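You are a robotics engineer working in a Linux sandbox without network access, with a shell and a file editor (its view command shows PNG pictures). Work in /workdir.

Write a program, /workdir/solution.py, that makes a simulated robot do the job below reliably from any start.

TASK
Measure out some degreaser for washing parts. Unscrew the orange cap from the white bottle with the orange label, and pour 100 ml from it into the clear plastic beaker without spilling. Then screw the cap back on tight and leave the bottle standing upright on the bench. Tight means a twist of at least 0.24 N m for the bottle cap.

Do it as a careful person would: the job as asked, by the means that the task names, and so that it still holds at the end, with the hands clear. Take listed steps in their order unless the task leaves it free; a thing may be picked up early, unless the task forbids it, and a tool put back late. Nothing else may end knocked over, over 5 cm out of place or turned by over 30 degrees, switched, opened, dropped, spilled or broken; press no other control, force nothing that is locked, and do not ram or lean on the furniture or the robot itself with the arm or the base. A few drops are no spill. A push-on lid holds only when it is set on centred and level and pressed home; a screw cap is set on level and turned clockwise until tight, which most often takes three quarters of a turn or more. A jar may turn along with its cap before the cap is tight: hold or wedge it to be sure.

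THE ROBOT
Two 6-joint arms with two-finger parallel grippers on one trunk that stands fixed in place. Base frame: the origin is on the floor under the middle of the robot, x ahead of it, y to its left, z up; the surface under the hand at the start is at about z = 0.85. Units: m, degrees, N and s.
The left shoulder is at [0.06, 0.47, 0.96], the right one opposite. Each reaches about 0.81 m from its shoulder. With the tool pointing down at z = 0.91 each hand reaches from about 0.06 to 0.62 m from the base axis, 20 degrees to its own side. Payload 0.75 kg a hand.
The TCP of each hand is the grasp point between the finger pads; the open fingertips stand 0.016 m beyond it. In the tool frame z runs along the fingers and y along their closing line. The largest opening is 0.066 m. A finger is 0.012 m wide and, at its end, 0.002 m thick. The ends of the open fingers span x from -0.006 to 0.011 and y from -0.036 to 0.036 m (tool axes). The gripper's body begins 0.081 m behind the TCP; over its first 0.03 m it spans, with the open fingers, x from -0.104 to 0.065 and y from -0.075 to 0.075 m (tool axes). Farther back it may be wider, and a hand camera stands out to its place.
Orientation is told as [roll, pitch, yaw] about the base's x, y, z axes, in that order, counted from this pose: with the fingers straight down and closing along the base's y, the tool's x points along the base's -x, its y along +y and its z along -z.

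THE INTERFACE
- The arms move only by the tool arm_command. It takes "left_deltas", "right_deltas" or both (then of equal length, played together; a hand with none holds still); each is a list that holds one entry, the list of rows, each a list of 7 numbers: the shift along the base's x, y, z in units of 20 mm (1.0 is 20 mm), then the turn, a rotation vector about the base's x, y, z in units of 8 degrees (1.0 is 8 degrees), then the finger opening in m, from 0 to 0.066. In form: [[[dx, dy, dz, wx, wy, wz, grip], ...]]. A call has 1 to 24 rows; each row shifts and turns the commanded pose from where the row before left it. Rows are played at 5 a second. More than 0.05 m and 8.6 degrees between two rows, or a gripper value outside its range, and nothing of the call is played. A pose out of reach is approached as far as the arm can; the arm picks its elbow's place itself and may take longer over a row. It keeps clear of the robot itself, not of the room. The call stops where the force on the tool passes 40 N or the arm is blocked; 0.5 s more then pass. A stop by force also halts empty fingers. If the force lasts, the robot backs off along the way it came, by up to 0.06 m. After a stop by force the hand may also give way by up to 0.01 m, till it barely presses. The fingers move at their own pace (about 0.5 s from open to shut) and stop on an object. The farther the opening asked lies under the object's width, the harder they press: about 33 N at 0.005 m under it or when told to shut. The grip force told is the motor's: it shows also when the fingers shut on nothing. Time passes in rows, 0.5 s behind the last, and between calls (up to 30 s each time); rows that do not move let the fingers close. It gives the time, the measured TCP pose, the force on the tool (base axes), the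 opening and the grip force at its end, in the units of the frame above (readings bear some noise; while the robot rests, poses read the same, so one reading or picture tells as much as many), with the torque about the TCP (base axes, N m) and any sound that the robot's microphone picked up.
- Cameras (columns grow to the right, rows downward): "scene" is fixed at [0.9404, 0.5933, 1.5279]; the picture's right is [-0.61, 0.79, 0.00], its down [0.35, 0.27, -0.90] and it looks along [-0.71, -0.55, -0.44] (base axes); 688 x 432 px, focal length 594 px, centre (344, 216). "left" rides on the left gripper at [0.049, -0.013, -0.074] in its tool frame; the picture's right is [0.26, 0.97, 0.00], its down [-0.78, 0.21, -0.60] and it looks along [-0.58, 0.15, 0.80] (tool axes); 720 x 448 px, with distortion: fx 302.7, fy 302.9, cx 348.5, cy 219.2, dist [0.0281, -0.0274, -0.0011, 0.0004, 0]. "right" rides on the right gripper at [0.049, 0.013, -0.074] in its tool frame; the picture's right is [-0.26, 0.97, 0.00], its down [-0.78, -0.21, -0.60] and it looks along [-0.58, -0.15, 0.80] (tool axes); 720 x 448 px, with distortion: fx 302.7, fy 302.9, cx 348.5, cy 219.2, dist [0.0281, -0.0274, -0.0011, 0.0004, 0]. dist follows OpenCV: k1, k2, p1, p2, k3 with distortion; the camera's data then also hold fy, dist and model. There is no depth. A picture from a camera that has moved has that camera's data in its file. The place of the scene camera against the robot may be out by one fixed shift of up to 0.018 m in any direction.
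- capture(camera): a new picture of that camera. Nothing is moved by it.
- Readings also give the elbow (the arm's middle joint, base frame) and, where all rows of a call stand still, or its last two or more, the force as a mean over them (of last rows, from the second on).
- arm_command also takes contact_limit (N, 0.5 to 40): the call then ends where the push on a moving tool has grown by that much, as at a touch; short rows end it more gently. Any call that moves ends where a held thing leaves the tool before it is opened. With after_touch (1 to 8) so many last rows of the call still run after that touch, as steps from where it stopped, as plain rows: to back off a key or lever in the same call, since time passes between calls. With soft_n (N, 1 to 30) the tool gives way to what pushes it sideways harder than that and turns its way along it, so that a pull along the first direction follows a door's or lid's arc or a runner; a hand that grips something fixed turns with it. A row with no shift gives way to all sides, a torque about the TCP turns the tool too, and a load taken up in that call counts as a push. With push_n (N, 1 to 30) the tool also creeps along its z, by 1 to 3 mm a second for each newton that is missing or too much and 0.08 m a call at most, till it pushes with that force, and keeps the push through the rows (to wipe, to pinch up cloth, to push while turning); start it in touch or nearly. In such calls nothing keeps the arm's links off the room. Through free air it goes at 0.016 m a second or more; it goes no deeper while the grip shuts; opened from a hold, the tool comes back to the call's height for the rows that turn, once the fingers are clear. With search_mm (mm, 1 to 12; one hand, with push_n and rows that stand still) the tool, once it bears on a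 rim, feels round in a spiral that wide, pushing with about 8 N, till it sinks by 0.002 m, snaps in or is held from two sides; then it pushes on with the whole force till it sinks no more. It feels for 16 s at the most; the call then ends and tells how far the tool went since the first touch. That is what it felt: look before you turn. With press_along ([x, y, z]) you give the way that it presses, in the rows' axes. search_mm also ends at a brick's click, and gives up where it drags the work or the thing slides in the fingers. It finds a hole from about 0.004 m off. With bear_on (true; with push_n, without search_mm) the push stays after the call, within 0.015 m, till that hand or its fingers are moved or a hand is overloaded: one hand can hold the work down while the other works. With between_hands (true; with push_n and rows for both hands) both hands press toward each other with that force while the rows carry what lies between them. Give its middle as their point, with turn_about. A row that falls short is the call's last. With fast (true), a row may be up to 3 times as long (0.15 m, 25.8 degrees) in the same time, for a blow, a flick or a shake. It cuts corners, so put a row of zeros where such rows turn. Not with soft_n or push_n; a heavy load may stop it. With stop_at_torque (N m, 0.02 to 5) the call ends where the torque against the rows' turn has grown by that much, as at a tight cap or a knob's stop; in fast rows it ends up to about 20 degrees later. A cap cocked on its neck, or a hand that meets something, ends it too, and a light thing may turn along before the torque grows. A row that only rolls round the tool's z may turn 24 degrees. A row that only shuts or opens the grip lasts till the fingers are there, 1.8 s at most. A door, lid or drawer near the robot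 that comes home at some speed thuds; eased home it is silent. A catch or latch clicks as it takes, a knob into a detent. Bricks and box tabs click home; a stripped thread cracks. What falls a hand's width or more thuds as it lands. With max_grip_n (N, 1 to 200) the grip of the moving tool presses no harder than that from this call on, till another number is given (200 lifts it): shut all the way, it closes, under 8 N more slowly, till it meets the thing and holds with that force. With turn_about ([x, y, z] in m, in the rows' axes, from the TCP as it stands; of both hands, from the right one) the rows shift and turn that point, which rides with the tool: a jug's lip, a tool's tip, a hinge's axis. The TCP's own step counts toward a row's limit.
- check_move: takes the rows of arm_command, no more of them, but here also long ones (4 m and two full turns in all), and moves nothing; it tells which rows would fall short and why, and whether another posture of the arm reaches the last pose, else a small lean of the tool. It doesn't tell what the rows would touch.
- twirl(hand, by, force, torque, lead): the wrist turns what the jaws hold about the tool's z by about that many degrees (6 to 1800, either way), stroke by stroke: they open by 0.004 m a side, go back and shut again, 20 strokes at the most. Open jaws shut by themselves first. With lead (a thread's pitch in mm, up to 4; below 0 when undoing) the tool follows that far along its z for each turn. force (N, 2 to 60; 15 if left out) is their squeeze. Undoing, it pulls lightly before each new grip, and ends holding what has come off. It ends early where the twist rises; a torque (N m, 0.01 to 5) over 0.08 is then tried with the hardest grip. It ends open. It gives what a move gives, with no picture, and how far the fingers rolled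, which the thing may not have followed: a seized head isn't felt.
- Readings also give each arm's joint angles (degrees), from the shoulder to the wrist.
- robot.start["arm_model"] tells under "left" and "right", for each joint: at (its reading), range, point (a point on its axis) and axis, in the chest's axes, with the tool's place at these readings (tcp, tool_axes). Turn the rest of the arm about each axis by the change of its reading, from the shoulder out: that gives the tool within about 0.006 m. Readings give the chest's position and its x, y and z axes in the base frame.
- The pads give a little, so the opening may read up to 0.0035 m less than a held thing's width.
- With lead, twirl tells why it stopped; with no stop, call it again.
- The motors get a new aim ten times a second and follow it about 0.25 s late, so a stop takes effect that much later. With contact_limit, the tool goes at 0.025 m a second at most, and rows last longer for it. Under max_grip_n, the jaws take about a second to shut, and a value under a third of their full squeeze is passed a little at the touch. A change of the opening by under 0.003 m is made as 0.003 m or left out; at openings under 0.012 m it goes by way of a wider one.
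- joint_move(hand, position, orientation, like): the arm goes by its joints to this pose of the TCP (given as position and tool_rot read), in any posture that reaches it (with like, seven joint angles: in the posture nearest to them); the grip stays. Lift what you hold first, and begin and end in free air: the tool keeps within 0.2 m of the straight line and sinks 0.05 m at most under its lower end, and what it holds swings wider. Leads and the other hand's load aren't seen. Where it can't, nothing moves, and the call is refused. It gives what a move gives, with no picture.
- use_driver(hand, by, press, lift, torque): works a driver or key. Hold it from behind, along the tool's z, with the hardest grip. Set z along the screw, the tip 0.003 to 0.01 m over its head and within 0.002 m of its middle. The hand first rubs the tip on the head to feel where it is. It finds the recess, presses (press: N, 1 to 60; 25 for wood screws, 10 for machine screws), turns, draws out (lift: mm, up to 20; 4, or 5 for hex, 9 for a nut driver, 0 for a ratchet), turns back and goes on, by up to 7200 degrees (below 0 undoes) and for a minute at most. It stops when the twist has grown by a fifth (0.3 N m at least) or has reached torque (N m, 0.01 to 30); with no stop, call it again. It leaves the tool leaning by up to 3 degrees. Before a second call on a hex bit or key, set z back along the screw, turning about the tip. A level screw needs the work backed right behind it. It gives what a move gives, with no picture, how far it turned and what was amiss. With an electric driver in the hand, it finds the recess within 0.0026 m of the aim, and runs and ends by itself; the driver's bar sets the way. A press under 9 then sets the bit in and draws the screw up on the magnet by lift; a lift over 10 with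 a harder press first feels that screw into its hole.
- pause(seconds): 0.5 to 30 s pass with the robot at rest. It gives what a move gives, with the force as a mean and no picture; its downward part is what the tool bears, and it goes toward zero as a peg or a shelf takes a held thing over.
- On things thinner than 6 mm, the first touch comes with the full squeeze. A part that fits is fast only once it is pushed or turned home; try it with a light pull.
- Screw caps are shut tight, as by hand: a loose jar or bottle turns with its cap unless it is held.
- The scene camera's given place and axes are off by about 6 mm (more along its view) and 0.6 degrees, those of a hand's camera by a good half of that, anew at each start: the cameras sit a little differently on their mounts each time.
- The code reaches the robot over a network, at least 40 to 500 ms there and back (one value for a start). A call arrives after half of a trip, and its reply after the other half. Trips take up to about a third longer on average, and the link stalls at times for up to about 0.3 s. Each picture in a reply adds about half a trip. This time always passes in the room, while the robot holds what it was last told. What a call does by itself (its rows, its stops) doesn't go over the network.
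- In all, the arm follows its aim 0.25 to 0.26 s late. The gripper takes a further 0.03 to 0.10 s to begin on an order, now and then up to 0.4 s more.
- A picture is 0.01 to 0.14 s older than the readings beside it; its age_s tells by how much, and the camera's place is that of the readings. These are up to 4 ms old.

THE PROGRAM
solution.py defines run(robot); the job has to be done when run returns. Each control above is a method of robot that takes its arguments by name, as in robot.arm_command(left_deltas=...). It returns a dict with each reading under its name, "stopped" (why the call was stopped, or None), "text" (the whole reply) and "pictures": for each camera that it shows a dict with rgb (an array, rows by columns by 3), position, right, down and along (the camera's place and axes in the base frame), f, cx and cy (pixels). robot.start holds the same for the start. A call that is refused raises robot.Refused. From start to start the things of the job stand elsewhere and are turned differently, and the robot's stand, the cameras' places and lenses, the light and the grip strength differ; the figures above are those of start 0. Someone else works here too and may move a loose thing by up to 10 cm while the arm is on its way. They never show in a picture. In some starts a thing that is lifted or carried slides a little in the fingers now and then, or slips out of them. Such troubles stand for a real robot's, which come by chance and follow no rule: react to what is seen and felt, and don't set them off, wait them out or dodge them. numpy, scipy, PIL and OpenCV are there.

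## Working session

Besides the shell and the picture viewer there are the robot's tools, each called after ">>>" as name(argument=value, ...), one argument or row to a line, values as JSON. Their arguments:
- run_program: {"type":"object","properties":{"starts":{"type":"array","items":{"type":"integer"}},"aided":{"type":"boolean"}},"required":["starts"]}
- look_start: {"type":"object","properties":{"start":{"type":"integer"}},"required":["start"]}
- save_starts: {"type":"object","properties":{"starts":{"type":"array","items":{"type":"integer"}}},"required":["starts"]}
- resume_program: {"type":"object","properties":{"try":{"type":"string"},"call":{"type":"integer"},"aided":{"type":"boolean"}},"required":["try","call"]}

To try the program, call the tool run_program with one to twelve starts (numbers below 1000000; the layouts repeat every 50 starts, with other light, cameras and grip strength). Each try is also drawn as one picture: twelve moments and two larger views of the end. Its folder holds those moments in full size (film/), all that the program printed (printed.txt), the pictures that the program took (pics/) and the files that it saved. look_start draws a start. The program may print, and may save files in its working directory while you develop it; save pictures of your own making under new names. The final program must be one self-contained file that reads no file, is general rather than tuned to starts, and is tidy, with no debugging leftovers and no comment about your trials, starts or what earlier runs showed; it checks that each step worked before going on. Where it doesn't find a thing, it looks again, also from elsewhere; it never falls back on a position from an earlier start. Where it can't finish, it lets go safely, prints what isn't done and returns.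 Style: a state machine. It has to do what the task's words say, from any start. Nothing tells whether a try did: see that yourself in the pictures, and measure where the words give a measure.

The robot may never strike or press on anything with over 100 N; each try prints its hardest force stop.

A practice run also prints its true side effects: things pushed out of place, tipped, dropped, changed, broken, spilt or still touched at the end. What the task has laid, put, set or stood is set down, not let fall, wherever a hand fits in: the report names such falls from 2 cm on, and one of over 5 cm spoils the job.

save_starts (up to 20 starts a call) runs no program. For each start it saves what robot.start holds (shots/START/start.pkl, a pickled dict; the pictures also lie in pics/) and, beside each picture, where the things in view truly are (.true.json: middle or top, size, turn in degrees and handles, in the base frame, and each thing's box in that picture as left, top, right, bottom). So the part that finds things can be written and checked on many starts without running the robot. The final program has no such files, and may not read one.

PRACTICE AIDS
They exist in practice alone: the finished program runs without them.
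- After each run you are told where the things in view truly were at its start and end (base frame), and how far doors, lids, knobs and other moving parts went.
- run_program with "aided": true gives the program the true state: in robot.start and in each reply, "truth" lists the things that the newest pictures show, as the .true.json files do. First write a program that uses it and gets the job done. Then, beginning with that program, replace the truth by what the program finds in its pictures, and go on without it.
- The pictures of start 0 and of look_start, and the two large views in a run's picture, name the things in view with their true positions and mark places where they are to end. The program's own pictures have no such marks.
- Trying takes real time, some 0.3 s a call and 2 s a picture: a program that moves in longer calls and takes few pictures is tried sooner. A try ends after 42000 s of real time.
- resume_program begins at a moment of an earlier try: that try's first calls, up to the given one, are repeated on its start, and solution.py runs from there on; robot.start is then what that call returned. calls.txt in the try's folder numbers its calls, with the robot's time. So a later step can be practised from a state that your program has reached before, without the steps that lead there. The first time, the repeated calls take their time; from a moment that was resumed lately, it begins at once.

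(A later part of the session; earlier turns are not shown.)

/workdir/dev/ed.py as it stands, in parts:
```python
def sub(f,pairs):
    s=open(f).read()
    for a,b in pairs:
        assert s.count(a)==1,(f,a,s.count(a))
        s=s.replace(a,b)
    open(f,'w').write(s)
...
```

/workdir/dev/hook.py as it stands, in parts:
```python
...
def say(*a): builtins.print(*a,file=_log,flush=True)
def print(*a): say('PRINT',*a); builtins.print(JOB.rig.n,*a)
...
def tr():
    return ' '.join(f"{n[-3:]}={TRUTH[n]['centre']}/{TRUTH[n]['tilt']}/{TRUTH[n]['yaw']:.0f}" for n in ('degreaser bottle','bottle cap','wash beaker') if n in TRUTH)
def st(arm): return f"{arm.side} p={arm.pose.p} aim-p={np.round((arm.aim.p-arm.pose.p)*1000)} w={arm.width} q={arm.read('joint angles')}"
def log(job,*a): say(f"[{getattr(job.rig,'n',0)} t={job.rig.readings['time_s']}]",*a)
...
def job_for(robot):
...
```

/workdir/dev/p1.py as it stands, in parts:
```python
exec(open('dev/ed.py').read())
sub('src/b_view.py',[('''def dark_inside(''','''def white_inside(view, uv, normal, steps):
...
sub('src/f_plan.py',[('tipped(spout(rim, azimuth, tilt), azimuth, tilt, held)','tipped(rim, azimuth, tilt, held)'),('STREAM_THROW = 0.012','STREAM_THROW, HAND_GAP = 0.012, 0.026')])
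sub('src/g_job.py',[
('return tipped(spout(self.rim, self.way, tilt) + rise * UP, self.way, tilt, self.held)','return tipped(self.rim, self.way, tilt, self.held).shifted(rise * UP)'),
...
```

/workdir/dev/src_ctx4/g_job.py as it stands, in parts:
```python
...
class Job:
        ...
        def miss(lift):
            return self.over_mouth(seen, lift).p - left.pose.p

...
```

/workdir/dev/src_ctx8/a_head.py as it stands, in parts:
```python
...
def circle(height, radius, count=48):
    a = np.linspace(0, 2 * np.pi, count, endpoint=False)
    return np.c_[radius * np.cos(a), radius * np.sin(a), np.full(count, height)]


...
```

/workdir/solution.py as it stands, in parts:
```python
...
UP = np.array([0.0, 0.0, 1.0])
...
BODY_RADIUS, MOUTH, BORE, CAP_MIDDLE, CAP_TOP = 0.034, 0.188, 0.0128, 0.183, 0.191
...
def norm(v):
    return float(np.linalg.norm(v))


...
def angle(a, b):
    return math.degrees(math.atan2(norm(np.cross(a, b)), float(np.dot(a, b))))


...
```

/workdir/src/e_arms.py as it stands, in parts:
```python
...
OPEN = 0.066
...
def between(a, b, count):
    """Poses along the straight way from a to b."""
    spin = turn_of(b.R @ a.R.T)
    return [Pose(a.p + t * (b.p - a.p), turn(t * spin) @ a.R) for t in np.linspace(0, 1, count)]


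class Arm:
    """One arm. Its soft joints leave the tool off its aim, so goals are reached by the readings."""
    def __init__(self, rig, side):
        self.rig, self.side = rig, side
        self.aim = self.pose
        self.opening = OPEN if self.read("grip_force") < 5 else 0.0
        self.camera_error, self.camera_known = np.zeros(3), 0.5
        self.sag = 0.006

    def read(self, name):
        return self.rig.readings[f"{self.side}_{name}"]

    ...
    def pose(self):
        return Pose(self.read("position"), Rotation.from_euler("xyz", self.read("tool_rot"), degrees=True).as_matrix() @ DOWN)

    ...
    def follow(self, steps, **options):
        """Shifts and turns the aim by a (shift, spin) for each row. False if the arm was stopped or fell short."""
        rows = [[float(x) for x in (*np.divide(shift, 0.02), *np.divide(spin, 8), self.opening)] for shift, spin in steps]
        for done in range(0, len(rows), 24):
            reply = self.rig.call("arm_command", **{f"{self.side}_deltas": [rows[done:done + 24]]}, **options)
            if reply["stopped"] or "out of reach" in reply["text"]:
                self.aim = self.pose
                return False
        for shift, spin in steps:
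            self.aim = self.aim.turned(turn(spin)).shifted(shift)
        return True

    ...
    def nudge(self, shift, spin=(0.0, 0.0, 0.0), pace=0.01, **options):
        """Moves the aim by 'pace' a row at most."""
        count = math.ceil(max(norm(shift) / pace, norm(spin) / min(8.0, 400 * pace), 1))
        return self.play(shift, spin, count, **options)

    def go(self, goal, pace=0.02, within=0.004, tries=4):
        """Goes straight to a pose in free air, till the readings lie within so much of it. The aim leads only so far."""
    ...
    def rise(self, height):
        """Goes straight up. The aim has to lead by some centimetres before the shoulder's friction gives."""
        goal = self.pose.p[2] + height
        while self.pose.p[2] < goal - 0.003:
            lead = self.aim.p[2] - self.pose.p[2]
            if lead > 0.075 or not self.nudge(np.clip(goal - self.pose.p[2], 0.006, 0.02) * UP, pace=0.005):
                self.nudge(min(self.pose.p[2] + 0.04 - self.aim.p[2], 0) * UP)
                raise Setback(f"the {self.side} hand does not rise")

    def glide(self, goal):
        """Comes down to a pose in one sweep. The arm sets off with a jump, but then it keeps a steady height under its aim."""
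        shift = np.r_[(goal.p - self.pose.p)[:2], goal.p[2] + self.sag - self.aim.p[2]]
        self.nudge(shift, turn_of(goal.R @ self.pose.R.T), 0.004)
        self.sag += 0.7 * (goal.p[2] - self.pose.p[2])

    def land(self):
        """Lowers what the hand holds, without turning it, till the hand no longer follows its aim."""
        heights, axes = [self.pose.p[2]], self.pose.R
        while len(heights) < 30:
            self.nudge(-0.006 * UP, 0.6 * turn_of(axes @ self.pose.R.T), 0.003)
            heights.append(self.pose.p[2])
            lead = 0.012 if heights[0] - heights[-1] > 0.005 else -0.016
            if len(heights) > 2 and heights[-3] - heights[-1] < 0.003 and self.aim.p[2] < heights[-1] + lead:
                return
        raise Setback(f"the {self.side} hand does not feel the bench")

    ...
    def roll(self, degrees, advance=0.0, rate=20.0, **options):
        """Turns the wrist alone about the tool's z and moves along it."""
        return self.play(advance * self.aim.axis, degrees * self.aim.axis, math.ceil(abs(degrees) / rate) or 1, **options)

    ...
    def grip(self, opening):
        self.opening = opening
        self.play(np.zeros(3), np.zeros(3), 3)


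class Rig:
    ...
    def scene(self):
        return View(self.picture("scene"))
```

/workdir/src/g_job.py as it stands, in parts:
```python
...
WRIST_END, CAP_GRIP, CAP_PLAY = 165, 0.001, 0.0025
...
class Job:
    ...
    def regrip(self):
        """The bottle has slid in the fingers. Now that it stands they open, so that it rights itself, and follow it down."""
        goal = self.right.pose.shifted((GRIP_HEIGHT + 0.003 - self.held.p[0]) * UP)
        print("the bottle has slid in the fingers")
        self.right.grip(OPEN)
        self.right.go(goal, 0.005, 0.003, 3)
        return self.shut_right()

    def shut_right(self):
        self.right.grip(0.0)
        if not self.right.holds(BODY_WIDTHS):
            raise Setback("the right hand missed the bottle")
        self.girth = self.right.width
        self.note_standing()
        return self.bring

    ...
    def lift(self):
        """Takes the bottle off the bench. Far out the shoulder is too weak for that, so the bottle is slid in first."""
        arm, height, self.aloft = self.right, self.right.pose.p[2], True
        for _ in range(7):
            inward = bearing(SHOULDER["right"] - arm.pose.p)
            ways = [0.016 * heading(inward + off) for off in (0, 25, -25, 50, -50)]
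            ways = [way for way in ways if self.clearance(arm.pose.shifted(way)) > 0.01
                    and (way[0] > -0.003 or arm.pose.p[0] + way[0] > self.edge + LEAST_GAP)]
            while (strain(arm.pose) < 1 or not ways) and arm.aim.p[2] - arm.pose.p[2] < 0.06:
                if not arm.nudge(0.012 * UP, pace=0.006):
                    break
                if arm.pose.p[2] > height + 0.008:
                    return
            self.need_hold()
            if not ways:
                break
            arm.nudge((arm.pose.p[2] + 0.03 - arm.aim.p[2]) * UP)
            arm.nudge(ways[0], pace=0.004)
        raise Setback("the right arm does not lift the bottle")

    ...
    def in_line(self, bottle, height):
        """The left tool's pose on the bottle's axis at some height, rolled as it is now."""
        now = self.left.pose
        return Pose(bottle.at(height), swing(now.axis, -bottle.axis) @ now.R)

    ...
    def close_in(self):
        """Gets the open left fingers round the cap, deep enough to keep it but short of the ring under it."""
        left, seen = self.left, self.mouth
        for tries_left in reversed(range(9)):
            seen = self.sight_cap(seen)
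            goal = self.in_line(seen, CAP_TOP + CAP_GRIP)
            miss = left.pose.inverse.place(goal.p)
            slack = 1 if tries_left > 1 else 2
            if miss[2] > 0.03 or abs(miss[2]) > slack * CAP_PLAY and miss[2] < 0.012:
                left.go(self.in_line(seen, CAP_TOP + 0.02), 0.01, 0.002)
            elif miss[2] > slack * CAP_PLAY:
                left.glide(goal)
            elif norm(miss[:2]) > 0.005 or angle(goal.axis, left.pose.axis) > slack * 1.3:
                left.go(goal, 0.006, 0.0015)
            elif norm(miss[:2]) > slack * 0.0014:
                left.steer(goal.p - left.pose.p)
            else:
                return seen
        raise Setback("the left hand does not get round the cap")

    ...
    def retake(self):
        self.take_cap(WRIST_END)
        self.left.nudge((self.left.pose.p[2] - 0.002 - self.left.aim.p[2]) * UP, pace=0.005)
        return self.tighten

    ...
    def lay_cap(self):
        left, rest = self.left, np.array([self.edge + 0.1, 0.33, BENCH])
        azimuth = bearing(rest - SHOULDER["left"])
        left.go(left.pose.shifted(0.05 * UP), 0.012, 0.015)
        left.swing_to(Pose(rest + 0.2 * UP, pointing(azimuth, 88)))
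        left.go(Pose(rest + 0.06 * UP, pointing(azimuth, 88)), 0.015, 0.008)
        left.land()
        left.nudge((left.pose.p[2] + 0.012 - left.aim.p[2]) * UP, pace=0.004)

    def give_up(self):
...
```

```bash
cd /workdir; for r in runs/050_*; do echo $r; awk '/== .* unscrew/{on=1} /== .* centre/{on=0} {if($0~/CLOSED|FAILED/){print "   ",s,$1; s=""} else if($0~/glide/){s=s sprintf(" G(h%s l%s)",substr($3,3),substr($4,6))} else if($0~/sight_cap/ && seen++){match($0,/in tool \[[^]]*\]/); split(substr($0,RSTART+9,RLENGTH-10),a," "); s=s sprintf(" %.1f/%.1f",sqrt(a[1]^2+a[2]^2),a[3])}}' $r/log.txt; done
```

```text
runs/050_start12
     3.5/45.7 1.2/20.2 G(h19.2 l3.8) 1.6/-3.4 0.6/18.8 G(h17.7 l15.3) 2.7/-7.4 0.9/19.4 G(h18.4 l19.9) 1.4/1.9 CLOSED
     1.0/44.0 1.2/21.4 G(h20.4 l18.2) 1.5/-11.5 0.6/20.6 G(h19.6 l4.7) 1.2/4.6 0.6/19.9 G(h18.9 l14.2) 1.8/-5.8 0.7/20.0 G(h19.0 l23.0) 0.8/-3.3 CLOSED
     2.4/41.4 0.1/20.6 G(h19.6 l17.9) 1.1/-9.7 0.5/21.9 G(h20.9 l3.2) 0.6/8.8 0.6/21.3 G(h20.3 l9.8) 1.3/6.0 0.2/21.6 G(h20.6 l6.4) 1.3/-6.3 FAILED
     1.6/43.6 0.7/21.2 G(h20.2 l18.6) 1.8/-9.8 0.5/21.6 G(h20.6 l3.0) 2.2/9.2 0.7/20.3 G(h19.3 l9.3) 1.1/-7.9 0.9/21.2 G(h20.2 l1.7) 1.6/0.2 CLOSED
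     1.9/42.7 1.2/19.5 G(h18.5 l17.0) 1.3/-10.8 0.6/20.6 G(h19.6 l1.2) 0.9/12.1 0.5/18.8 G(h17.8 l4.4) 1.1/-2.3 0.5/19.8 G(h18.7 l11.4) 0.8/-7.2 FAILED
runs/050_start15
     0.8/39.2 0.7/21.4 G(h20.3 l1.9) 0.8/2.7 CLOSED
     2.4/40.6 0.9/19.3 G(h18.3 l19.7) 1.7/-13.0 1.6/18.7 G(h17.6 l2.8) 0.8/13.9 G(h13.0 l2.5) 1.1/-0.5 CLOSED
     0.9/43.8 1.2/18.8 G(h17.7 l20.2) 0.6/-9.9 1.0/19.4 G(h18.4 l4.0) 1.7/9.1 0.3/20.7 G(h19.7 l14.0) 2.2/-10.9 1.3/20.5 G(h19.4 l23.3) 1.9/-1.9 CLOSED
     2.1/45.6 0.3/19.5 G(h18.5 l19.2) 0.6/-12.6 1.1/18.0 G(h17.0 l4.6) 2.2/7.7 0.6/17.7 G(h16.7 l20.5) 0.5/-7.7 0.4/20.3 G(h19.3 l5.7) 1.1/11.5 FAILED
     1.1/41.3 0.6/19.8 G(h18.8 l19.8) 1.0/-11.8 1.2/18.6 G(h17.6 l2.9) 1.0/8.8 0.4/19.0 G(h17.9 l19.7) 1.3/-8.2 1.4/21.8 G(h20.7 l3.0) 1.9/12.9 FAILED
runs/050_start2
     2.0/37.4 1.1/18.8 G(h17.8 l4.1) 0.6/-1.1 CLOSED
     1.8/39.8 1.2/19.5 G(h18.6 l18.8) 1.6/-11.1 0.9/19.8 G(h18.7 l5.6) 1.7/6.8 0.9/19.8 G(h18.7 l14.6) 2.0/-7.6 1.0/20.8 G(h19.8 l17.0) 1.0/-2.0 CLOSED
     1.6/43.0 1.3/21.0 G(h20.0 l19.3) 2.1/-10.8 1.6/20.3 G(h19.2 l4.9) 2.1/3.8 0.6/19.2 G(h18.2 l9.3) 0.9/-7.1 2.0/19.5 G(h18.3 l1.2) 0.7/4.0 CLOSED
     1.0/43.5 0.5/22.5 G(h21.4 l16.7) 2.7/-11.1 1.3/20.5 G(h19.4 l5.2) 2.2/3.4 0.3/3.7 0.9/22.3 G(h21.2 l13.7) 1.4/-3.6 CLOSED
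     2.7/41.7 1.2/18.5 G(h17.5 l17.6) 2.2/-9.9 0.8/20.0 G(h19.0 l4.7) 2.2/-0.1 0.6/-0.1 0.8/1.0 CLOSED
runs/050_start22
     3.5/39.4 1.3/21.3 G(h20.3 l24.0) 0.7/-11.9 2.5/19.9 G(h18.8 l6.6) 1.6/5.0 1.4/22.2 G(h21.1 l18.5) 1.7/-6.3 1.7/19.9 G(h18.8 l5.9) 1.3/8.7 FAILED
     1.4/45.7 1.1/19.6 G(h18.6 l19.3) 2.5/-11.1 1.3/21.6 G(h20.5 l4.4) 2.1/2.8 0.3/-1.9 0.4/21.9 G(h20.9 l14.9) 1.4/-6.8 1.9/22.0 G(h20.8 l3.0) FAILED
     2.6/40.6 0.5/20.0 G(h18.9 l19.2) 3.1/-13.1 2.5/18.6 G(h17.4 l3.6) 1.1/5.3 1.5/18.5 G(h17.4 l17.7) 1.5/-6.1 1.5/18.3 G(h17.2 l1.6) 0.5/17.4 G(h16.3 l1.7) FAILED
     2.4/45.2 0.9/19.9 G(h18.9 l18.7) 2.0/-11.5 0.8/21.3 G(h20.2 l3.8) 2.0/5.9 0.7/21.8 G(h20.7 l13.1) 1.5/-6.7 1.9/22.7 G(h21.5 l8.0) 0.5/2.5 CLOSED
     1.1/40.1 1.4/18.3 G(h17.4 l20.4) 2.6/-13.8 2.0/20.9 G(h19.8 l6.8) 2.2/5.1 0.7/22.3 G(h21.2 l12.0) 1.8/-6.8 3.2/19.3 G(h18.1 l4.3) 1.8/4.8 CLOSED
runs/050_start24
     4.8/37.5 1.1/20.9 G(h19.9 l19.9) 2.1/-11.4 0.1/20.6 G(h19.5 l7.0) 2.3/7.4 0.6/22.8 G(h21.8 l19.6) 1.3/-7.1 1.5/19.8 G(h18.8 l7.2) 1.9/9.2 FAILED
     0.7/44.5 0.4/21.3 G(h20.3 l18.9) 1.1/-11.6 2.0/20.9 G(h19.7 l4.7) 0.2/4.5 2.1/21.5 G(h20.4 l17.9) 1.3/-5.0 0.6/20.6 G(h19.6 l4.3) 1.0/9.6 FAILED
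     0.7/40.9 0.2/20.1 G(h19.0 l18.1) 0.9/-11.3 1.2/19.7 G(h18.6 l5.2) 2.0/1.4 0.6/0.9 CLOSED
     0.7/41.2 1.7/20.5 G(h19.6 l18.4) 1.3/-12.0 0.6/20.7 G(h19.7 l6.1) 1.6/9.1 0.2/20.9 G(h19.9 l12.8) 3.3/-6.3 0.7/22.7 G(h21.6 l12.2) 1.6/-3.8 CLOSED
     1.2/40.2 0.7/19.6 G(h18.6 l18.0) 1.3/-10.6 1.6/21.0 G(h19.9 l4.0) 2.1/3.3 0.5/2.1 1.2/3.0 CLOSED
runs/050_start25
     3.4/40.4 1.1/20.0 G(h19.0 l19.9) 1.8/-12.0 1.0/21.9 G(h20.9 l5.0) 1.3/12.5 0.6/20.1 G(h19.1 l9.5) 2.6/-0.9 0.2/-1.3 CLOSED
     2.7/39.2 2.0/20.4 G(h19.4 l18.2) 1.9/-12.2 0.3/24.6 G(h23.6 l4.2) 0.4/13.0 0.6/20.5 G(h19.5 l5.1) 2.6/2.3 0.2/0.2 CLOSED
     0.9/35.1 0.2/20.1 G(h19.1 l18.6) 2.3/-12.2 0.7/18.9 G(h17.9 l3.3) 0.0/11.2 1.5/19.3 G(h18.3 l7.1) 1.3/-3.3 1.3/20.2 G(h19.2 l12.1) 2.5/-2.3 CLOSED
     2.6/42.7 1.0/18.2 G(h17.2 l18.2) 1.2/-11.8 0.7/20.8 G(h19.8 l3.4) 0.2/12.4 0.5/18.6 G(h17.6 l8.8) 1.8/-3.6 1.6/16.5 G(h15.5 l10.4) 0.6/-3.0 CLOSED
     1.2/38.9 1.1/19.6 G(h18.6 l18.6) 1.5/-9.5 1.9/22.1 G(h21.1 l14.7) 1.4/2.9 0.1/2.3 CLOSED
runs/050_start26
     3.1/40.3 0.4/18.4 G(h17.4 l17.6) 1.2/-10.9 1.1/21.0 G(h20.0 l5.8) 2.4/11.0 1.2/18.7 G(h17.6 l6.6) 0.8/-3.1 2.2/22.0 G(h21.0 l11.3) 1.0/-6.9 FAILED
     0.8/46.4 0.8/19.3 G(h18.3 l17.9) 1.4/-10.9 1.2/20.1 G(h19.1 l6.3) 2.0/6.9 1.2/22.4 G(h21.4 l5.1) 2.0/-1.2 1.4/-1.0 CLOSED
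     2.9/41.1 0.8/21.0 G(h20.0 l16.6) 0.7/-10.1 0.7/20.7 G(h19.7 l5.8) 2.8/5.9 0.8/20.1 G(h19.1 l17.6) 1.4/-7.5 0.9/23.0 G(h22.0 l12.4) 0.6/4.1 CLOSED
     1.9/40.5 0.8/20.2 G(h19.2 l16.9) 1.6/-9.7 1.1/21.2 G(h20.2 l3.5) 0.6/10.6 0.5/18.8 G(h17.8 l9.8) 2.2/-4.1 0.4/22.4 G(h21.4 l13.9) 1.1/-6.7 FAILED
     1.9/38.5 0.7/20.1 G(h19.1 l21.1) 0.8/-9.9 0.8/18.1 G(h17.1 l3.8) 2.0/8.5 1.0/20.8 G(h19.8 l15.6) 1.8/-8.8 1.0/20.6 G(h19.6 l16.8) 1.4/-2.2 CLOSED
runs/050_start28
     1.7/37.6 1.3/20.8 G(h19.7 l19.7) 3.3/-10.0 1.2/21.2 G(h20.0 l4.4) 2.4/7.0 0.6/18.8 G(h17.7 l19.3) 1.8/-7.5 0.8/21.1 G(h20.0 l5.7) 1.9/6.6 FAILED
     0.8/44.7 1.1/21.4 G(h20.3 l18.2) 1.7/-8.6 2.6/21.3 G(h20.1 l5.5) 2.8/6.5 0.7/19.4 G(h18.3 l17.3) 1.0/-9.4 2.0/22.8 G(h21.6 l3.6) 0.9/8.8 FAILED
     2.3/47.4 1.0/20.5 G(h19.4 l17.3) 1.5/-9.6 1.3/20.7 G(h19.6 l5.8) 2.0/7.3 1.6/20.1 G(h19.0 l13.2) 1.7/-8.1 0.4/22.1 G(h21.0 l18.5) 1.2/-1.2 CLOSED
     0.7/39.8 2.3/20.1 G(h19.1 l17.4) 1.6/-9.9 1.7/22.8 G(h21.6 l2.0) 1.1/5.3 1.4/19.7 G(h18.7 l19.1) 0.5/-4.7 1.7/19.4 G(h18.3 l2.1) 0.8/4.7 CLOSED
     1.7/43.8 1.4/20.0 G(h19.0 l17.5) 2.4/-10.1 2.5/20.2 G(h19.0 l2.7) 1.6/8.5 0.9/21.2 G(h20.1 l14.5) 1.5/-8.8 2.1/22.0 G(h20.8 l7.4) 1.0/5.7 CLOSED
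runs/050_start29
     1.0/39.8 1.2/19.9 G(h18.9 l18.8) 1.7/-11.7 1.5/21.5 G(h20.4 l5.0) 2.3/13.6 G(h12.5 l2.1) 1.1/-2.3 0.6/21.9 G(h20.8 l13.2) 1.1/-9.0 1.9/21.1 G(h20.0 l12.6) FAILED
     1.9/42.2 0.5/19.7 G(h18.7 l19.6) 2.0/-9.4 1.4/20.0 G(h18.9 l7.0) 0.2/4.1 0.7/20.4 G(h19.3 l19.3) 0.9/-7.4 1.3/21.5 G(h20.5 l17.8) 1.2/1.7 CLOSED
     0.3/40.7 0.9/19.6 G(h18.7 l19.7) 0.4/-12.5 1.8/21.5 G(h20.4 l3.6) 0.9/9.0 1.0/21.3 G(h20.3 l8.5) 1.6/-2.8 0.4/22.5 G(h21.4 l13.2) 2.0/-3.4 CLOSED
     1.0/45.4 1.6/19.1 G(h18.2 l18.6) 1.5/-11.0 0.7/17.1 G(h16.1 l4.2) 2.1/9.4 0.7/19.3 G(h18.3 l14.5) 0.2/-9.6 0.2/22.9 G(h21.9 l16.4) 0.3/-3.1 CLOSED
     1.1/40.0 0.8/19.8 G(h18.8 l19.0) 1.5/-10.3 1.2/19.2 G(h18.2 l1.9) 0.1/11.1 0.7/19.6 G(h18.6 l7.2) 0.7/-7.1 0.4/20.2 G(h19.2 l14.3) 1.0/-4.9 FAILED
runs/050_start5
     1.6/39.2 0.7/16.1 G(h15.1 l17.6) 1.9/-7.9 0.9/19.2 G(h18.1 l5.5) 0.3/7.0 0.2/20.5 G(h19.5 l8.6) 0.6/-0.1 CLOSED
     1.3/40.5 0.3/18.8 G(h17.8 l15.7) 1.0/-7.1 1.4/21.3 G(h20.3 l4.1) 1.3/8.8 1.3/21.7 G(h20.7 l9.2) 0.8/-5.1 1.1/19.4 G(h18.4 l12.8) 0.7/0.3 CLOSED
     1.8/39.1 0.9/20.3 G(h19.3 l12.3) 1.3/-8.2 0.4/21.7 G(h20.7 l13.4) 0.9/3.7 1.5/18.0 G(h17.0 l4.1) 0.5/4.3 1.2/19.6 G(h18.5 l14.8) 0.9/-8.0 FAILED
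     1.7/42.0 1.0/20.4 G(h19.4 l16.5) 1.3/-8.4 1.0/21.1 G(h20.1 l14.1) 0.8/2.6 CLOSED
     0.7/39.8 0.7/22.0 G(h21.0 l6.7) 1.5/-2.1 0.9/22.0 G(h21.0 l5.1) 0.5/6.3 0.2/19.7 G(h18.6 l6.4) 1.0/-1.2 CLOSED
runs/050_start6
     4.6/40.0 1.5/20.3 G(h19.4 l19.7) 0.6/-12.1 1.9/19.0 G(h17.8 l7.2) 0.9/11.2 0.6/20.6 G(h19.6 l6.3) 2.6/6.7 2.0/17.6 G(h16.5 l16.2) 0.4/-12.3 FAILED
     1.8/47.4 0.9/21.1 G(h20.2 l16.3) 1.6/-10.8 2.3/22.2 G(h21.0 l15.5) 0.4/5.0 2.0/22.8 G(h21.6 l7.4) 2.7/9.5 0.5/21.4 G(h20.4 l5.2) 1.9/1.8 CLOSED
     2.8/39.8 0.2/20.3 G(h19.2 l17.2) 2.5/-10.5 0.8/22.4 G(h21.3 l15.1) 1.3/6.0 1.8/21.1 G(h19.9 l10.6) 0.8/8.7 0.1/21.5 G(h20.5 l5.1) 2.2/2.4 CLOSED
     1.5/36.0 1.6/20.4 G(h19.4 l17.7) 0.7/-10.4 1.8/22.1 G(h20.9 l6.0) 1.6/12.5 0.6/18.9 G(h17.9 l5.5) 1.9/-1.6 1.0/20.2 G(h19.1 l10.1) 1.7/-6.7 FAILED
     2.2/43.3 1.0/20.1 G(h19.1 l16.6) 1.1/-8.9 2.5/23.6 G(h22.3 l7.0) 2.3/12.7 0.9/21.1 G(h20.1 l4.3) 2.4/-0.3 0.5/-4.1 1.6/20.2 G(h19.0 l21.4) FAILED
runs/050_start8
     0.8/37.1 0.4/19.3 G(h18.3 l19.0) 1.6/-11.4 0.3/21.9 G(h20.9 l3.9) 1.9/14.1 G(h13.2 l1.2) 1.1/-2.9 1.0/21.4 G(h20.3 l12.0) 2.3/-4.7 1.9/21.6 G(h20.5 l11.5) FAILED
     1.6/42.4 0.8/18.8 G(h17.8 l18.7) 0.6/-8.5 0.7/21.5 G(h20.4 l4.8) 1.9/8.2 0.6/19.1 G(h18.1 l14.0) 1.7/-10.6 0.7/21.6 G(h20.6 l17.2) 1.0/-1.3 CLOSED
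     0.3/39.8 1.6/20.0 G(h18.9 l17.6) 1.1/-11.4 0.5/21.7 G(h20.7 l4.0) 1.5/7.9 0.6/21.5 G(h20.5 l8.8) 2.1/-0.9 0.1/-4.1 1.7/21.2 G(h20.2 l13.1) FAILED
     1.6/41.0 1.4/19.1 G(h18.1 l18.5) 2.3/-9.4 1.4/19.9 G(h18.8 l4.6) 0.5/8.2 0.7/19.2 G(h18.2 l10.1) 3.1/-0.5 0.4/-2.6 CLOSED
     2.2/41.2 1.4/18.3 G(h17.3 l18.5) 2.4/-10.9 1.1/19.4 G(h18.4 l2.0) 1.0/7.7 0.8/19.1 G(h18.2 l10.8) 2.5/-6.8 0.4/19.1 G(h18.0 l17.7) 1.4/-3.4 CLOSED
```

```bash
cd /workdir; for s in 2 8; do grep -v "hover\|glide" runs/050_start$s/log.txt | awk '/== .* grasp/{on=1} on' | head -26 | cut -c1-270 | sed 's/ ker=.*//' ; grep "tle=" runs/050_start$s/log.txt | tail -1 | cut -c1-250; done
```

```text
== 27 t=40.4 grasp
[31 t=48.7] note_standing held=89.2 b=[0.4002 0.0652 0.8551] right p=[0.3985 0.0655 0.9443] aim-p=[ 1. -0.  7.] w=0.0627 q=[69.1, 41.7, 0.0, 90.8, 49.5, -55.6, -34.8] tle=[0.408, 0.055, 0.944]/0/-26 cap=[0.408, 0.055, 1.034]/0/-26
== 31 t=48.7 bring
[32 t=48.7] look_round [ 0.4584 -0.0689  0.9499] to_room=[ 0.0111 -0.0018  0.    ] bench=0.8609 edge=0.282 gap=0.118 tle=[0.408, 0.055, 0.944]/0/-25 cap=[0.408, 0.055, 1.034]/0/-26
[36 t=58.0] lift right p=[0.4003 0.0644 0.9651] aim-p=[-1.  1. 34.] w=0.0624 q=[68.9, 38.2, 0.0, 90.8, 53.1, -51.7, -40.4]
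[38 t=61.2] haul right p=[0.3737 0.1485 0.9637] aim-p=[ 2.  1. 22.] w=0.062 q=[66.2, 44.4, 0.0, 81.2, 17.7, -38.5, -14.5]
   land from right p=[0.3737 0.1485 0.9637] aim-p=[ 2.  1. 22.] w=0.062 q to right p=[0.3753 0.1503 0.9633] aim-p=[  0.  -1. -20.] w=0.06
[45 t=69.9] note_standing held=108.2 b=[0.3786 0.1542 0.8551] right p=[0.3753 0.1503 0.9633] aim-p=[  0.  -1. -20.] w=0.062 q=[66.1, 45.3, 0.0, 80.3, 16.9, -39.6, -14.0] tle=[0.386, 0.14, 0.945]/3/3 cap=[0.384, 0.136, 1.035]/3/3
== 45 t=69.9 regrip
PRINT the bottle has slid in the fingers
  [46] !! arm_command ["right hand out of reach, approached as far as the arm can: row 1 (row 1: the arm can't take that pose from this posture; short by 0.0 m and 4.0 degrees)"]
[50 t=79.6] note_standing held=92.2 b=[0.3779 0.1538 0.8551] right p=[0.376  0.1508 0.9473] aim-p=[-0.  3. 60.] w=0.0637 q=[66.1, 47.1, 0.0, 80.0, 16.8, -40.5, -13.3] tle=[0.391, 0.146, 0.944]/0/5 cap=[0.391, 0.146, 1.034]/0/5
== 50 t=79.6 bring
[51 t=79.6] look_round [ 0.4584 -0.0689  0.9499] to_room=[ 0.0111 -0.0018  0.    ] bench=0.8609 edge=0.282 gap=0.096 tle=[0.391, 0.146, 0.944]/0/5 cap=[0.391, 0.146, 1.034]/0/5
== 51 t=79.6 centre
[54 t=85.9] sight_cap in tool [-13.6378  -0.435   71.6631] [-0.1577  0.0042] cam=0.56 sup=[0.99 0.94] left p=[0.3749 0.1666 1.1104] aim-p=[-0. -1.  6.] w=0.066 q=[43.9, 11.9, 0.0, 65.2, 0.0, 95.8, -0.2]
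[58 t=92.7] sight_cap in tool [ 0.2301 -1.9825 37.4212] [0.0203 0.0025] cam=0.56 sup=[1.   0.81] left p=[0.3911 0.1489 1.081 ] aim-p=[0. 0. 6.] w=0.066 q=[44.0, 24.0, 0.0, 52.3, 0.2, 105.6, -164.5]
[62 t=97.8] sight_cap in tool [ 0.7213  0.7739 18.8085] [ 0.0045 -0.0029] cam=0.57 sup=[1.   0.74] left p=[0.3927 0.1511 1.0634] aim-p=[1. 1. 4.] w=0.066 q=[43.7, 24.0, 0.0, 55.8, 0.2, 103.3, -165.1]
[65 t=102.4] sight_cap in tool [-0.0964  0.5815 -1.0991] [-0.0038 -0.0057] cam=0.57 sup=[0.47 0.76] left p=[0.3931 0.1507 1.0442] aim-p=[-0.  1.  7.] w=0.066 q=[43.7, 24.0, 0.0, 59.6, 0.3, 100.2, -164.8]
CLOSED 0 102.4
[71 t=115.6] sight_cap in tool [-1.751   0.314  39.7956] [-0.006   0.0125] cam=0.66 sup=[1.   0.83] left p=[0.3946 0.1483 1.0864] aim-p=[-4.  2. 19.] w=0.066 q=[43.6, 26.6, 0.0, 47.1, 0.5, 109.5, 165.0]
[74 t=119.6] sight_cap in tool [ 1.1835 -0.0082 19.5301] [0.0021 0.0061] cam=0.66 sup=[1.   0.89] left p=[0.3923 0.1507 1.0665] aim-p=[-4.  2. 19.] w=0.066 q=[43.8, 23.8, 0.0, 55.5, 0.2, 103.4, 165.0]
[77 t=124.9] sight_cap in tool [  1.3139  -0.9917 -11.0854] [-0.002  -0.0008] cam=0.66 sup=[0.96 0.85] left p=[0.3911 0.1505 1.0364] aim-p=[-2.  2. 18.] w=0.066 q=[44.1, 22.7, 0.0, 63.1, -0.3, 97.0, 165.3]
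[81 t=131.2] sight_cap in tool [-0.6564 -0.5481 19.7574] [-0.0002 -0.0014] cam=0.66 sup=[1.   0.87] left p=[0.393  0.1485 1.068 ] aim-p=[1. 0. 6.] w=0.066 q=[44.1, 24.5, 0.0, 54.2, -0.3, 104.1, 165.4]
[84 t=135.5] sight_cap in tool [-1.6961  0.1392  6.7913] [-0.0068  0.0018] cam=0.67 sup=[0.96 0.81] left p=[0.3938 0.1482 1.0554] aim-p=[-0.  2.  8.] w=0.066 q=[44.1, 24.5, 0.0, 56.6, -0.3, 102.1, 165.4]
[88 t=141.1] sight_cap in tool [-0.8365  0.2211 19.7966] [-0.0001  0.0006] cam=0.67 sup=[1.   0.87] left p=[0.3934 0.1488 1.0689] aim-p=[ 0.  2. 15.] w=0.066 q=[44.0, 24.5, 0.0, 53.9, -0.3, 104.3, 165.3]
[51 t=79.6] look_round [ 0.4584 -0.0689  0.9499] to_room=[ 0.0111 -0.0018  0.    ] bench=0.8609 edge=0.282 gap=0.096 tle=[0.391, 0.146, 0.944]/0/5 cap=[0.391, 0.146, 1.034]/0/5 ker=[0.473, -0.075, 0.895]/0/-170
== 29 t=35.0 grasp
[32 t=41.2] note_standing held=88.8 b=[ 0.475  -0.01    0.8553] right p=[ 0.4747 -0.0121  0.9441] aim-p=[-0. -1.  5.] w=0.062 q=[56.5, 37.6, 0.0, 99.6, 35.4, -53.9, -22.0] tle=[0.487, -0.034, 0.944]/0/-136 cap=[0.487, -0.034, 1.034]/0/-136
== 32 t=41.2 bring
[33 t=41.2] look_round [ 0.3863 -0.2085  0.9454] to_room=[ 0.0103 -0.0217  0.    ] bench=0.8564 edge=0.227 gap=0.248 tle=[0.487, -0.034, 0.944]/0/-136 cap=[0.487, -0.034, 1.034]/0/-136
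[37 t=49.2] lift right p=[ 0.4749 -0.0143  0.9625] aim-p=[-0.  1. 35.] w=0.062 q=[56.5, 33.8, 0.0, 99.9, 39.1, -48.7, -27.4]
[39 t=53.7] haul right p=[0.3504 0.1495 0.9618] aim-p=[ 2.  2. 20.] w=0.062 q=[67.9, 42.7, 0.0, 84.3, 17.0, -38.8, -12.1]
   land from right p=[0.3504 0.1495 0.9618] aim-p=[ 2.  2. 20.] w=0.062 q to right p=[0.3521 0.1522 0.9606] aim-p=[ -0.  -1. -20.] w=0.06
[46 t=61.1] note_standing held=105.3 b=[0.3519 0.1564 0.8553] right p=[0.3521 0.1522 0.9606] aim-p=[ -0.  -1. -20.] w=0.062 q=[67.8, 43.9, 0.0, 83.2, 16.2, -40.1, -11.6] tle=[0.371, 0.137, 0.945]/2/-104 cap=[0.37, 0.133, 1.034]/2/-104
== 46 t=61.1 regrip
PRINT the bottle has slid in the fingers
[51 t=67.7] note_standing held=87.1 b=[0.3527 0.1552 0.8553] right p=[0.3529 0.1522 0.9424] aim-p=[ 1.  1. 32.] w=0.0638 q=[67.8, 46.0, 0.0, 83.0, 15.6, -41.7, -10.9] tle=[0.376, 0.141, 0.945]/1/-104 cap=[0.376, 0.14, 1.034]/1/-104
== 51 t=67.7 bring
[52 t=67.7] look_round [ 0.3864 -0.2085  0.9454] to_room=[ 0.0103 -0.0217  0.    ] bench=0.8564 edge=0.227 gap=0.126 tle=[0.376, 0.141, 0.945]/1/-104 cap=[0.376, 0.14, 1.034]/1/-104
== 52 t=67.7 centre
[55 t=73.6] sight_cap in tool [-15.0174  16.6031  71.7613] [-0.1439 -0.0286] cam=0.56 sup=[0.99 0.86] left p=[0.3496 0.1495 1.1107] aim-p=[ 0. -1.  5.] w=0.066 q=[47.8, 10.5, 0.0, 67.1, 0.1, 95.1, -0.4]
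[59 t=79.4] sight_cap in tool [-0.7462  0.2404 37.133 ] [-0.0063  0.009 ] cam=0.64 sup=[1.  0.9] left p=[0.3781 0.1402 1.0803] aim-p=[-0.  0.  6.] w=0.066 q=[46.8, 22.3, 0.0, 55.2, -1.8, 103.5, -164.9]
[64 t=84.3] sight_cap in tool [ 0.2601 -0.2466 19.3256] [-0.0017 -0.0029] cam=0.64 sup=[1.   0.91] left p=[0.3769 0.1406 1.0628] aim-p=[-3.  3. 19.] w=0.066 q=[47.2, 21.1, 0.0, 60.4, -2.5, 99.4, -164.5]
[67 t=89.2] sight_cap in tool [  1.5111  -0.6381 -11.394 ] [0.0115 0.0014] cam=0.64 sup=[0.97 0.88] left p=[0.3761 0.1417 1.0325] aim-p=[-2.  3. 18.] w=0.066 q=[47.2, 19.6, 0.0, 68.6, -2.4, 92.1, -164.1]
[72 t=95.2] sight_cap in tool [ 0.3067 -0.0064 21.9222] [-0.0001  0.0033] cam=0.64 sup=[0.99 0.91] left p=[0.377  0.1408 1.0657] aim-p=[ 1. -1.  4.] w=0.066 q=[47.0, 21.1, 0.0, 59.9, -2.2, 99.8, -164.7]
[75 t=98.8] sight_cap in tool [-1.6913  0.7757 14.1356] [ 0.0031 -0.0006] cam=0.64 sup=[1.   0.92] left p=[0.3793 0.1405 1.0584] aim-p=[-1. -1.  1.] w=0.066 q=[47.0, 21.2, 0.0, 61.2, -2.5, 98.3, -164.7]
[78 t=102.5] sight_cap in tool [-1.0389 -0.4345 -2.8678] [-0.0083 -0.0042] cam=0.64 sup=[0.95 0.92] left p=[0.3783 0.1401 1.0414] aim-p=[-1.  1.  8.] w=0.066 q=[47.1, 21.2, 0.0, 64.4, -2.5, 95.7, -164.5]
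[82 t=107.2] sight_cap in tool [-0.1057 -0.9971 21.3697] [ 0.0022 -0.0011] cam=0.64 sup=[1.   0.91] left p=[0.377  0.1395 1.0653] aim-p=[ 0.  1. 12.] w=0.066 q=[47.2, 21.3, 0.0, 59.7, -2.5, 99.8, -164.5]
[85 t=111.6] sight_cap in tool [-1.6077 -1.6933 -4.6518] [-0.0044 -0.0025] cam=0.64 sup=[0.95 0.91] left p=[0.3782 0.1388 1.0396] aim-p=[ 0.  3. 12.] w=0.066 q=[47.2, 21.2, 0.0, 64.8, -2.5, 95.2, -164.4]
[91 t=118.0] sight_cap in tool [-0.7338 -1.6992 21.5897] [0.0068 0.0023] cam=0.64 sup=[1.  0.9] left p=[0.377  0.1387 1.0654] aim-p=[-2.  1. 12.] w=0.066 q=[47.3, 21.2, 0.0, 59.9, -2.4, 99.4, -164.5]
FAILED 0 the left hand does not get round the cap
[100 t=131.6] sight_cap in tool [ 1.4599  0.6293 42.4252] [ 0.0031 -0.001 ] cam=0.64 sup=[1.  0.9] left p=[0.3777 0.1415 1.0863] aim-p=[-2.  3. 18.] w=0.066 q=[46.9, 21.8, 0.0, 54.8, -2.2, 103.8, 164.8]
[52 t=67.7] look_round [ 0.3864 -0.2085  0.9454] to_room=[ 0.0103 -0.0217  0.    ] bench=0.8564 edge=0.227 gap=0.126 tle=[0.376, 0.141, 0.945]/1/-104 cap=[0.376, 0.14, 1.034]/1/-104 ker=[0.399, -0.227, 0.895]/0/59
```

```bash
cd /workdir; python - <<'E'
import re,glob,numpy as np
R=[]
for f in glob.glob('runs/050_*/log.txt'):
    for l in open(f):
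        m=re.search(r'glide from h=(\S+) lead=(\S+) sag=(\S+) -> \[(.*)\]',l)
        if m:
            h,lead,sag=map(float,m.groups()[:3]); e=np.array(m[4].split(),float)
            R.append((h,lead,sag,e[2],sag-e[2],np.hypot(*e[:2])))
R=np.array(R); print(len(R))
for lo,hi in((0,3),(3,5),(5,8),(8,12),(12,16),(16,19),(19,25)):
    r=R[(R[:,1]>=lo)&(R[:,1]<hi)]; d=r[:,1]-r[:,4]; mv=r[:,0]+r[:,1]-r[:,2]
    print(lo,hi,len(r),'rel err mean %.1f sd %.1f  min %.1f max %.1f'%(d.mean(),d.std(),d.min(),d.max()),'final lead %.1f sd %.1f'%(r[:,4].mean(),r[:,4].std()),'move %.0f'%mv.mean())
import cv2
im=np.full((520,520,3),255,np.uint8)
for r in R:
    mv=r[0]+r[1]-r[2]; cv2.circle(im,(int(r[1]*20),int(500-r[4]*20)),3,(int(np.clip(255-mv*8,0,255)),0,int(np.clip(mv*8,0,255))),-1)
cv2.line(im,(0,500),(500,0),(0,160,0),1); cv2.imwrite('/tmp/a.png',im)
E
grep -B3 -A3 "out of reach" runs/049_start54/log.txt | cut -c1-200; grep -c "out of reach" runs/04[3-9]*/log.txt runs/05*/log.txt | grep -v ":0"; grep -h -A3 "== .* regrip" runs/04[49]*/log.txt runs/05*/log.txt | grep note_st | cut -c1-150
```

```text
218
0 3 16 rel err mean -4.9 sd 3.7  min -12.1 max 0.8 final lead 6.9 sd 3.5 move 8
3 5 35 rel err mean -2.7 sd 3.1  min -10.0 max 3.8 final lead 6.7 sd 3.4 move 10
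5 8 38 rel err mean -0.8 sd 3.5  min -7.9 max 6.2 final lead 6.9 sd 3.6 move 14
8 12 19 rel err mean -2.2 sd 4.2  min -9.9 max 8.0 final lead 11.9 sd 4.3 move 20
12 16 33 rel err mean -1.7 sd 3.5  min -8.1 max 6.0 final lead 15.5 sd 3.3 move 23
16 19 49 rel err mean 0.4 sd 1.3  min -3.2 max 3.7 final lead 17.4 sd 1.1 move 29
19 25 28 rel err mean 2.0 sd 1.8  min -0.9 max 5.6 final lead 18.1 sd 1.4 move 31
[39 t=54.6] note_standing held=108.6 b=[0.3368 0.1353 0.8532] right p=[0.3356 0.1334 0.9618] aim-p=[  0.   1. -17.] w=0.0633 q=[68.9, 39.8, 0.0, 90.6, 17.0, -42.8, -12.9] tle=[0.339, 0.135, 0.944]/0/1
== 39 t=54.6 regrip
PRINT the bottle has slid in the fingers
  [40] !! arm_command ["right hand out of reach, approached as far as the arm can: row 1 (row 1: the arm can't take that pose from this posture; short by 0.0 m and 4.0 degrees)"]
[44 t=63.5] note_standing held=92.9 b=[0.3377 0.1363 0.8532] right p=[0.337  0.135  0.9461] aim-p=[ 0.  2. 55.] w=0.0633 q=[68.8, 41.9, 0.0, 89.9, 16.6, -43.9, -12.3] tle=[0.34, 0.134, 0.944]/0/100 ca
== 44 t=63.5 bring
[45 t=63.5] look_round [ 0.3156 -0.1381  0.9456] to_room=[-0.0087 -0.0094  0.    ] bench=0.8566 edge=0.240 gap=0.098 tle=[0.34, 0.134, 0.944]/0/100 cap=[0.34, 0.135, 1.034]/0/100 ker=[0.319, -0.14, 0.
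runs/049_start54/log.txt:1
runs/050_start2/log.txt:1
[225 t=352.3] note_standing held=92.5 b=[0.3767 0.1542 0.8548] right p=[0.3738 0.1511 0.9473] aim-p=[2. 2. 3.] w=0.0634 q=[66.2, 47.1, 0.0, 80.3, 16.0
[64 t=78.2] note_standing held=91.8 b=[0.3941 0.1733 0.8608] right p=[0.3794 0.1753 0.9526] aim-p=[ 2. -0. 16.] w=0.0634 q=[67.1, 51.5, 0.0, 71.3, 19.
[44 t=63.5] note_standing held=92.9 b=[0.3377 0.1363 0.8532] right p=[0.337  0.135  0.9461] aim-p=[ 0.  2. 55.] w=0.0633 q=[68.8, 41.9, 0.0, 89.9, 16.
[87 t=118.8] note_standing held=108.6 b=[0.3898 0.1618 0.8482] right p=[0.3916 0.1572 0.9568] aim-p=[  6.  -8. -31.] w=0.0641 q=[72.9, 54.2, 0.0, 61.9
[117 t=159.4] note_standing held=84.3 b=[0.3475 0.1374 0.8482] right p=[0.3523 0.1342 0.9325] aim-p=[-2. -1. -4.] w=0.0641 q=[77.0, 50.9, 0.0, 72.3, 6
[224 t=390.9] note_standing held=80.1 b=[0.3639 0.1432 0.8484] right p=[0.3585 0.1491 0.9285] aim-p=[ 0.  1. 22.] w=0.0634 q=[67.6, 46.5, 0.0, 82.9, 1
[50 t=79.6] note_standing held=92.2 b=[0.3779 0.1538 0.8551] right p=[0.376  0.1508 0.9473] aim-p=[-0.  3. 60.] w=0.0637 q=[66.1, 47.1, 0.0, 80.0, 16.
[50 t=60.7] note_standing held=91.3 b=[0.3938 0.1637 0.8551] right p=[0.3871 0.1649 0.9464] aim-p=[ 2.  1. 15.] w=0.0634 q=[66.1, 50.1, 0.0, 73.7, 20.
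[51 t=67.7] note_standing held=87.1 b=[0.3527 0.1552 0.8553] right p=[0.3529 0.1522 0.9424] aim-p=[ 1.  1. 32.] w=0.0638 q=[67.8, 46.0, 0.0, 83.0, 15.
```

View /tmp/a.png

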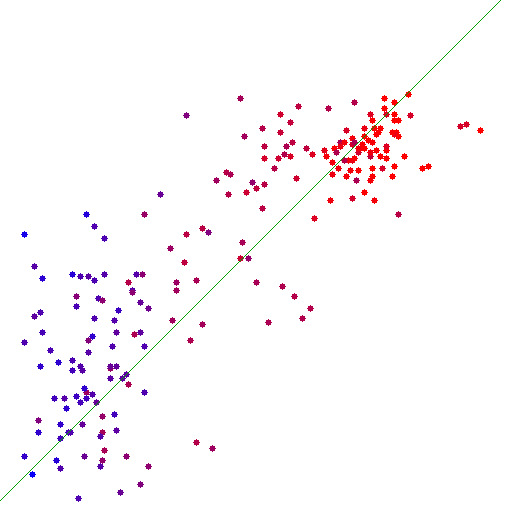

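```bash
cd /workdir; cat > /tmp/e.py <<'E'
exec(open('dev/ed.py').read())
between('src/e_arms.py','    def glide(self, goal):','    def land(self):','''    def settle(self, goal, within):
        """Goes to a pose till at least its height is right. The arm sticks and jumps, so that may take several goes."""
        for _ in range(10):
            self.go(goal, 0.004, 0.0, 1)
            if abs(goal.p[2] - self.pose.p[2]) < within:
                break

    def ease(self, lead):
        """Sets the aim so far over the tool, so that it neither presses nor pulls much."""
        self.nudge((self.pose.p[2] + lead - self.aim.p[2]) * UP, pace=0.006)

''')
sub('src/e_arms.py',[('''        self.sag = 0.006
''',''),
('''                self.nudge(min(self.pose.p[2] + 0.04 - self.aim.p[2], 0) * UP)
''','''                self.ease(min(self.aim.p[2] - self.pose.p[2], 0.04))
'''),
('''            if reply["stopped"] or "out of reach" in reply["text"]:
''','''            if reply["stopped"] or "out of reach" in reply["text"] and np.any(steps):
''')])
sub('src/g_job.py',[('''            if miss[2] > 0.03 or abs(miss[2]) > slack * CAP_PLAY and miss[2] < 0.012:
                left.go(self.in_line(seen, CAP_TOP + 0.02), 0.01, 0.002)
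            elif miss[2] > slack * CAP_PLAY:
                left.glide(goal)
            elif norm(miss[:2]) > 0.005 or angle(goal.axis, left.pose.axis) > slack * 1.3:
                left.go(goal, 0.006, 0.0015)
            elif norm(miss[:2]) > slack * 0.0014:
''','''            if miss[2] > 0.027:
                left.go(self.in_line(seen, CAP_TOP + 0.022), 0.01, 0.003)
            elif abs(miss[2]) > slack * CAP_PLAY or norm(miss[:2]) > 0.005 or angle(goal.axis, left.pose.axis) > slack * 1.3:
                left.settle(goal, 0.002)
            elif norm(miss[:2]) > slack * 0.0015:
'''),
('''        self.right.grip(OPEN)
        self.right.go(goal, 0.005, 0.003, 3)
''','''        self.right.ease(0.008)
        self.right.grip(OPEN)
        self.right.go(goal, 0.005, 0.003, 3)
'''),
('''    def shut_right(self):
''','''    def shut_right(self):
        self.right.ease(0.008)
'''),
('''            arm.nudge((arm.pose.p[2] + 0.03 - arm.aim.p[2]) * UP)
''','''            arm.ease(0.03)
'''),
('''        self.left.nudge((self.left.pose.p[2] - 0.002 - self.left.aim.p[2]) * UP, pace=0.005)
''','''        self.left.ease(-0.002)
'''),
('''        left.nudge((left.pose.p[2] + 0.012 - left.aim.p[2]) * UP, pace=0.004)
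''','''        left.ease(0.012)
''')])
E
python /tmp/e.py
cat > dev/e15.py <<'E'

_gl=Arm.settle
def settle(self,goal,w):
    a=self.aim.p[2]-self.pose.p[2]; n=JOB.rig.n; h=self.pose.p[2]-goal.p[2]; _gl(self,goal,w)
    say(f'   glide from h={h*1e3:.1f} lead={a*1e3:.1f} n={JOB.rig.n-n} -> {np.round((self.pose.p-goal.p)*1e3,1)}')
Arm.settle=settle
def run(robot):
    j=job_for(robot)
    def unscrew():
        for k in range(5):
            j.left.roll(j.left.wrist-(165 if k%2 else -165))
            try: s=j.close_in(); say('CLOSED',k,j.rig.time)
            except Setback as e: say('FAILED',k,e)
            if k%2: j.left.go(j.in_line(j.mouth,CAP_TOP+.07),.015,.004); j.left.go(j.in_line(j.mouth,CAP_TOP+.04),.015,.004)
        j.rig.scene(); log(j,'END',st(j.right),tr())
        return None
    j.unscrew=unscrew
    j.run()
E
dev/mk.sh dev/hook.py dev/e15.py; python -c "import ast;ast.parse(open('solution.py').read())"
```

```text
(no output)
```

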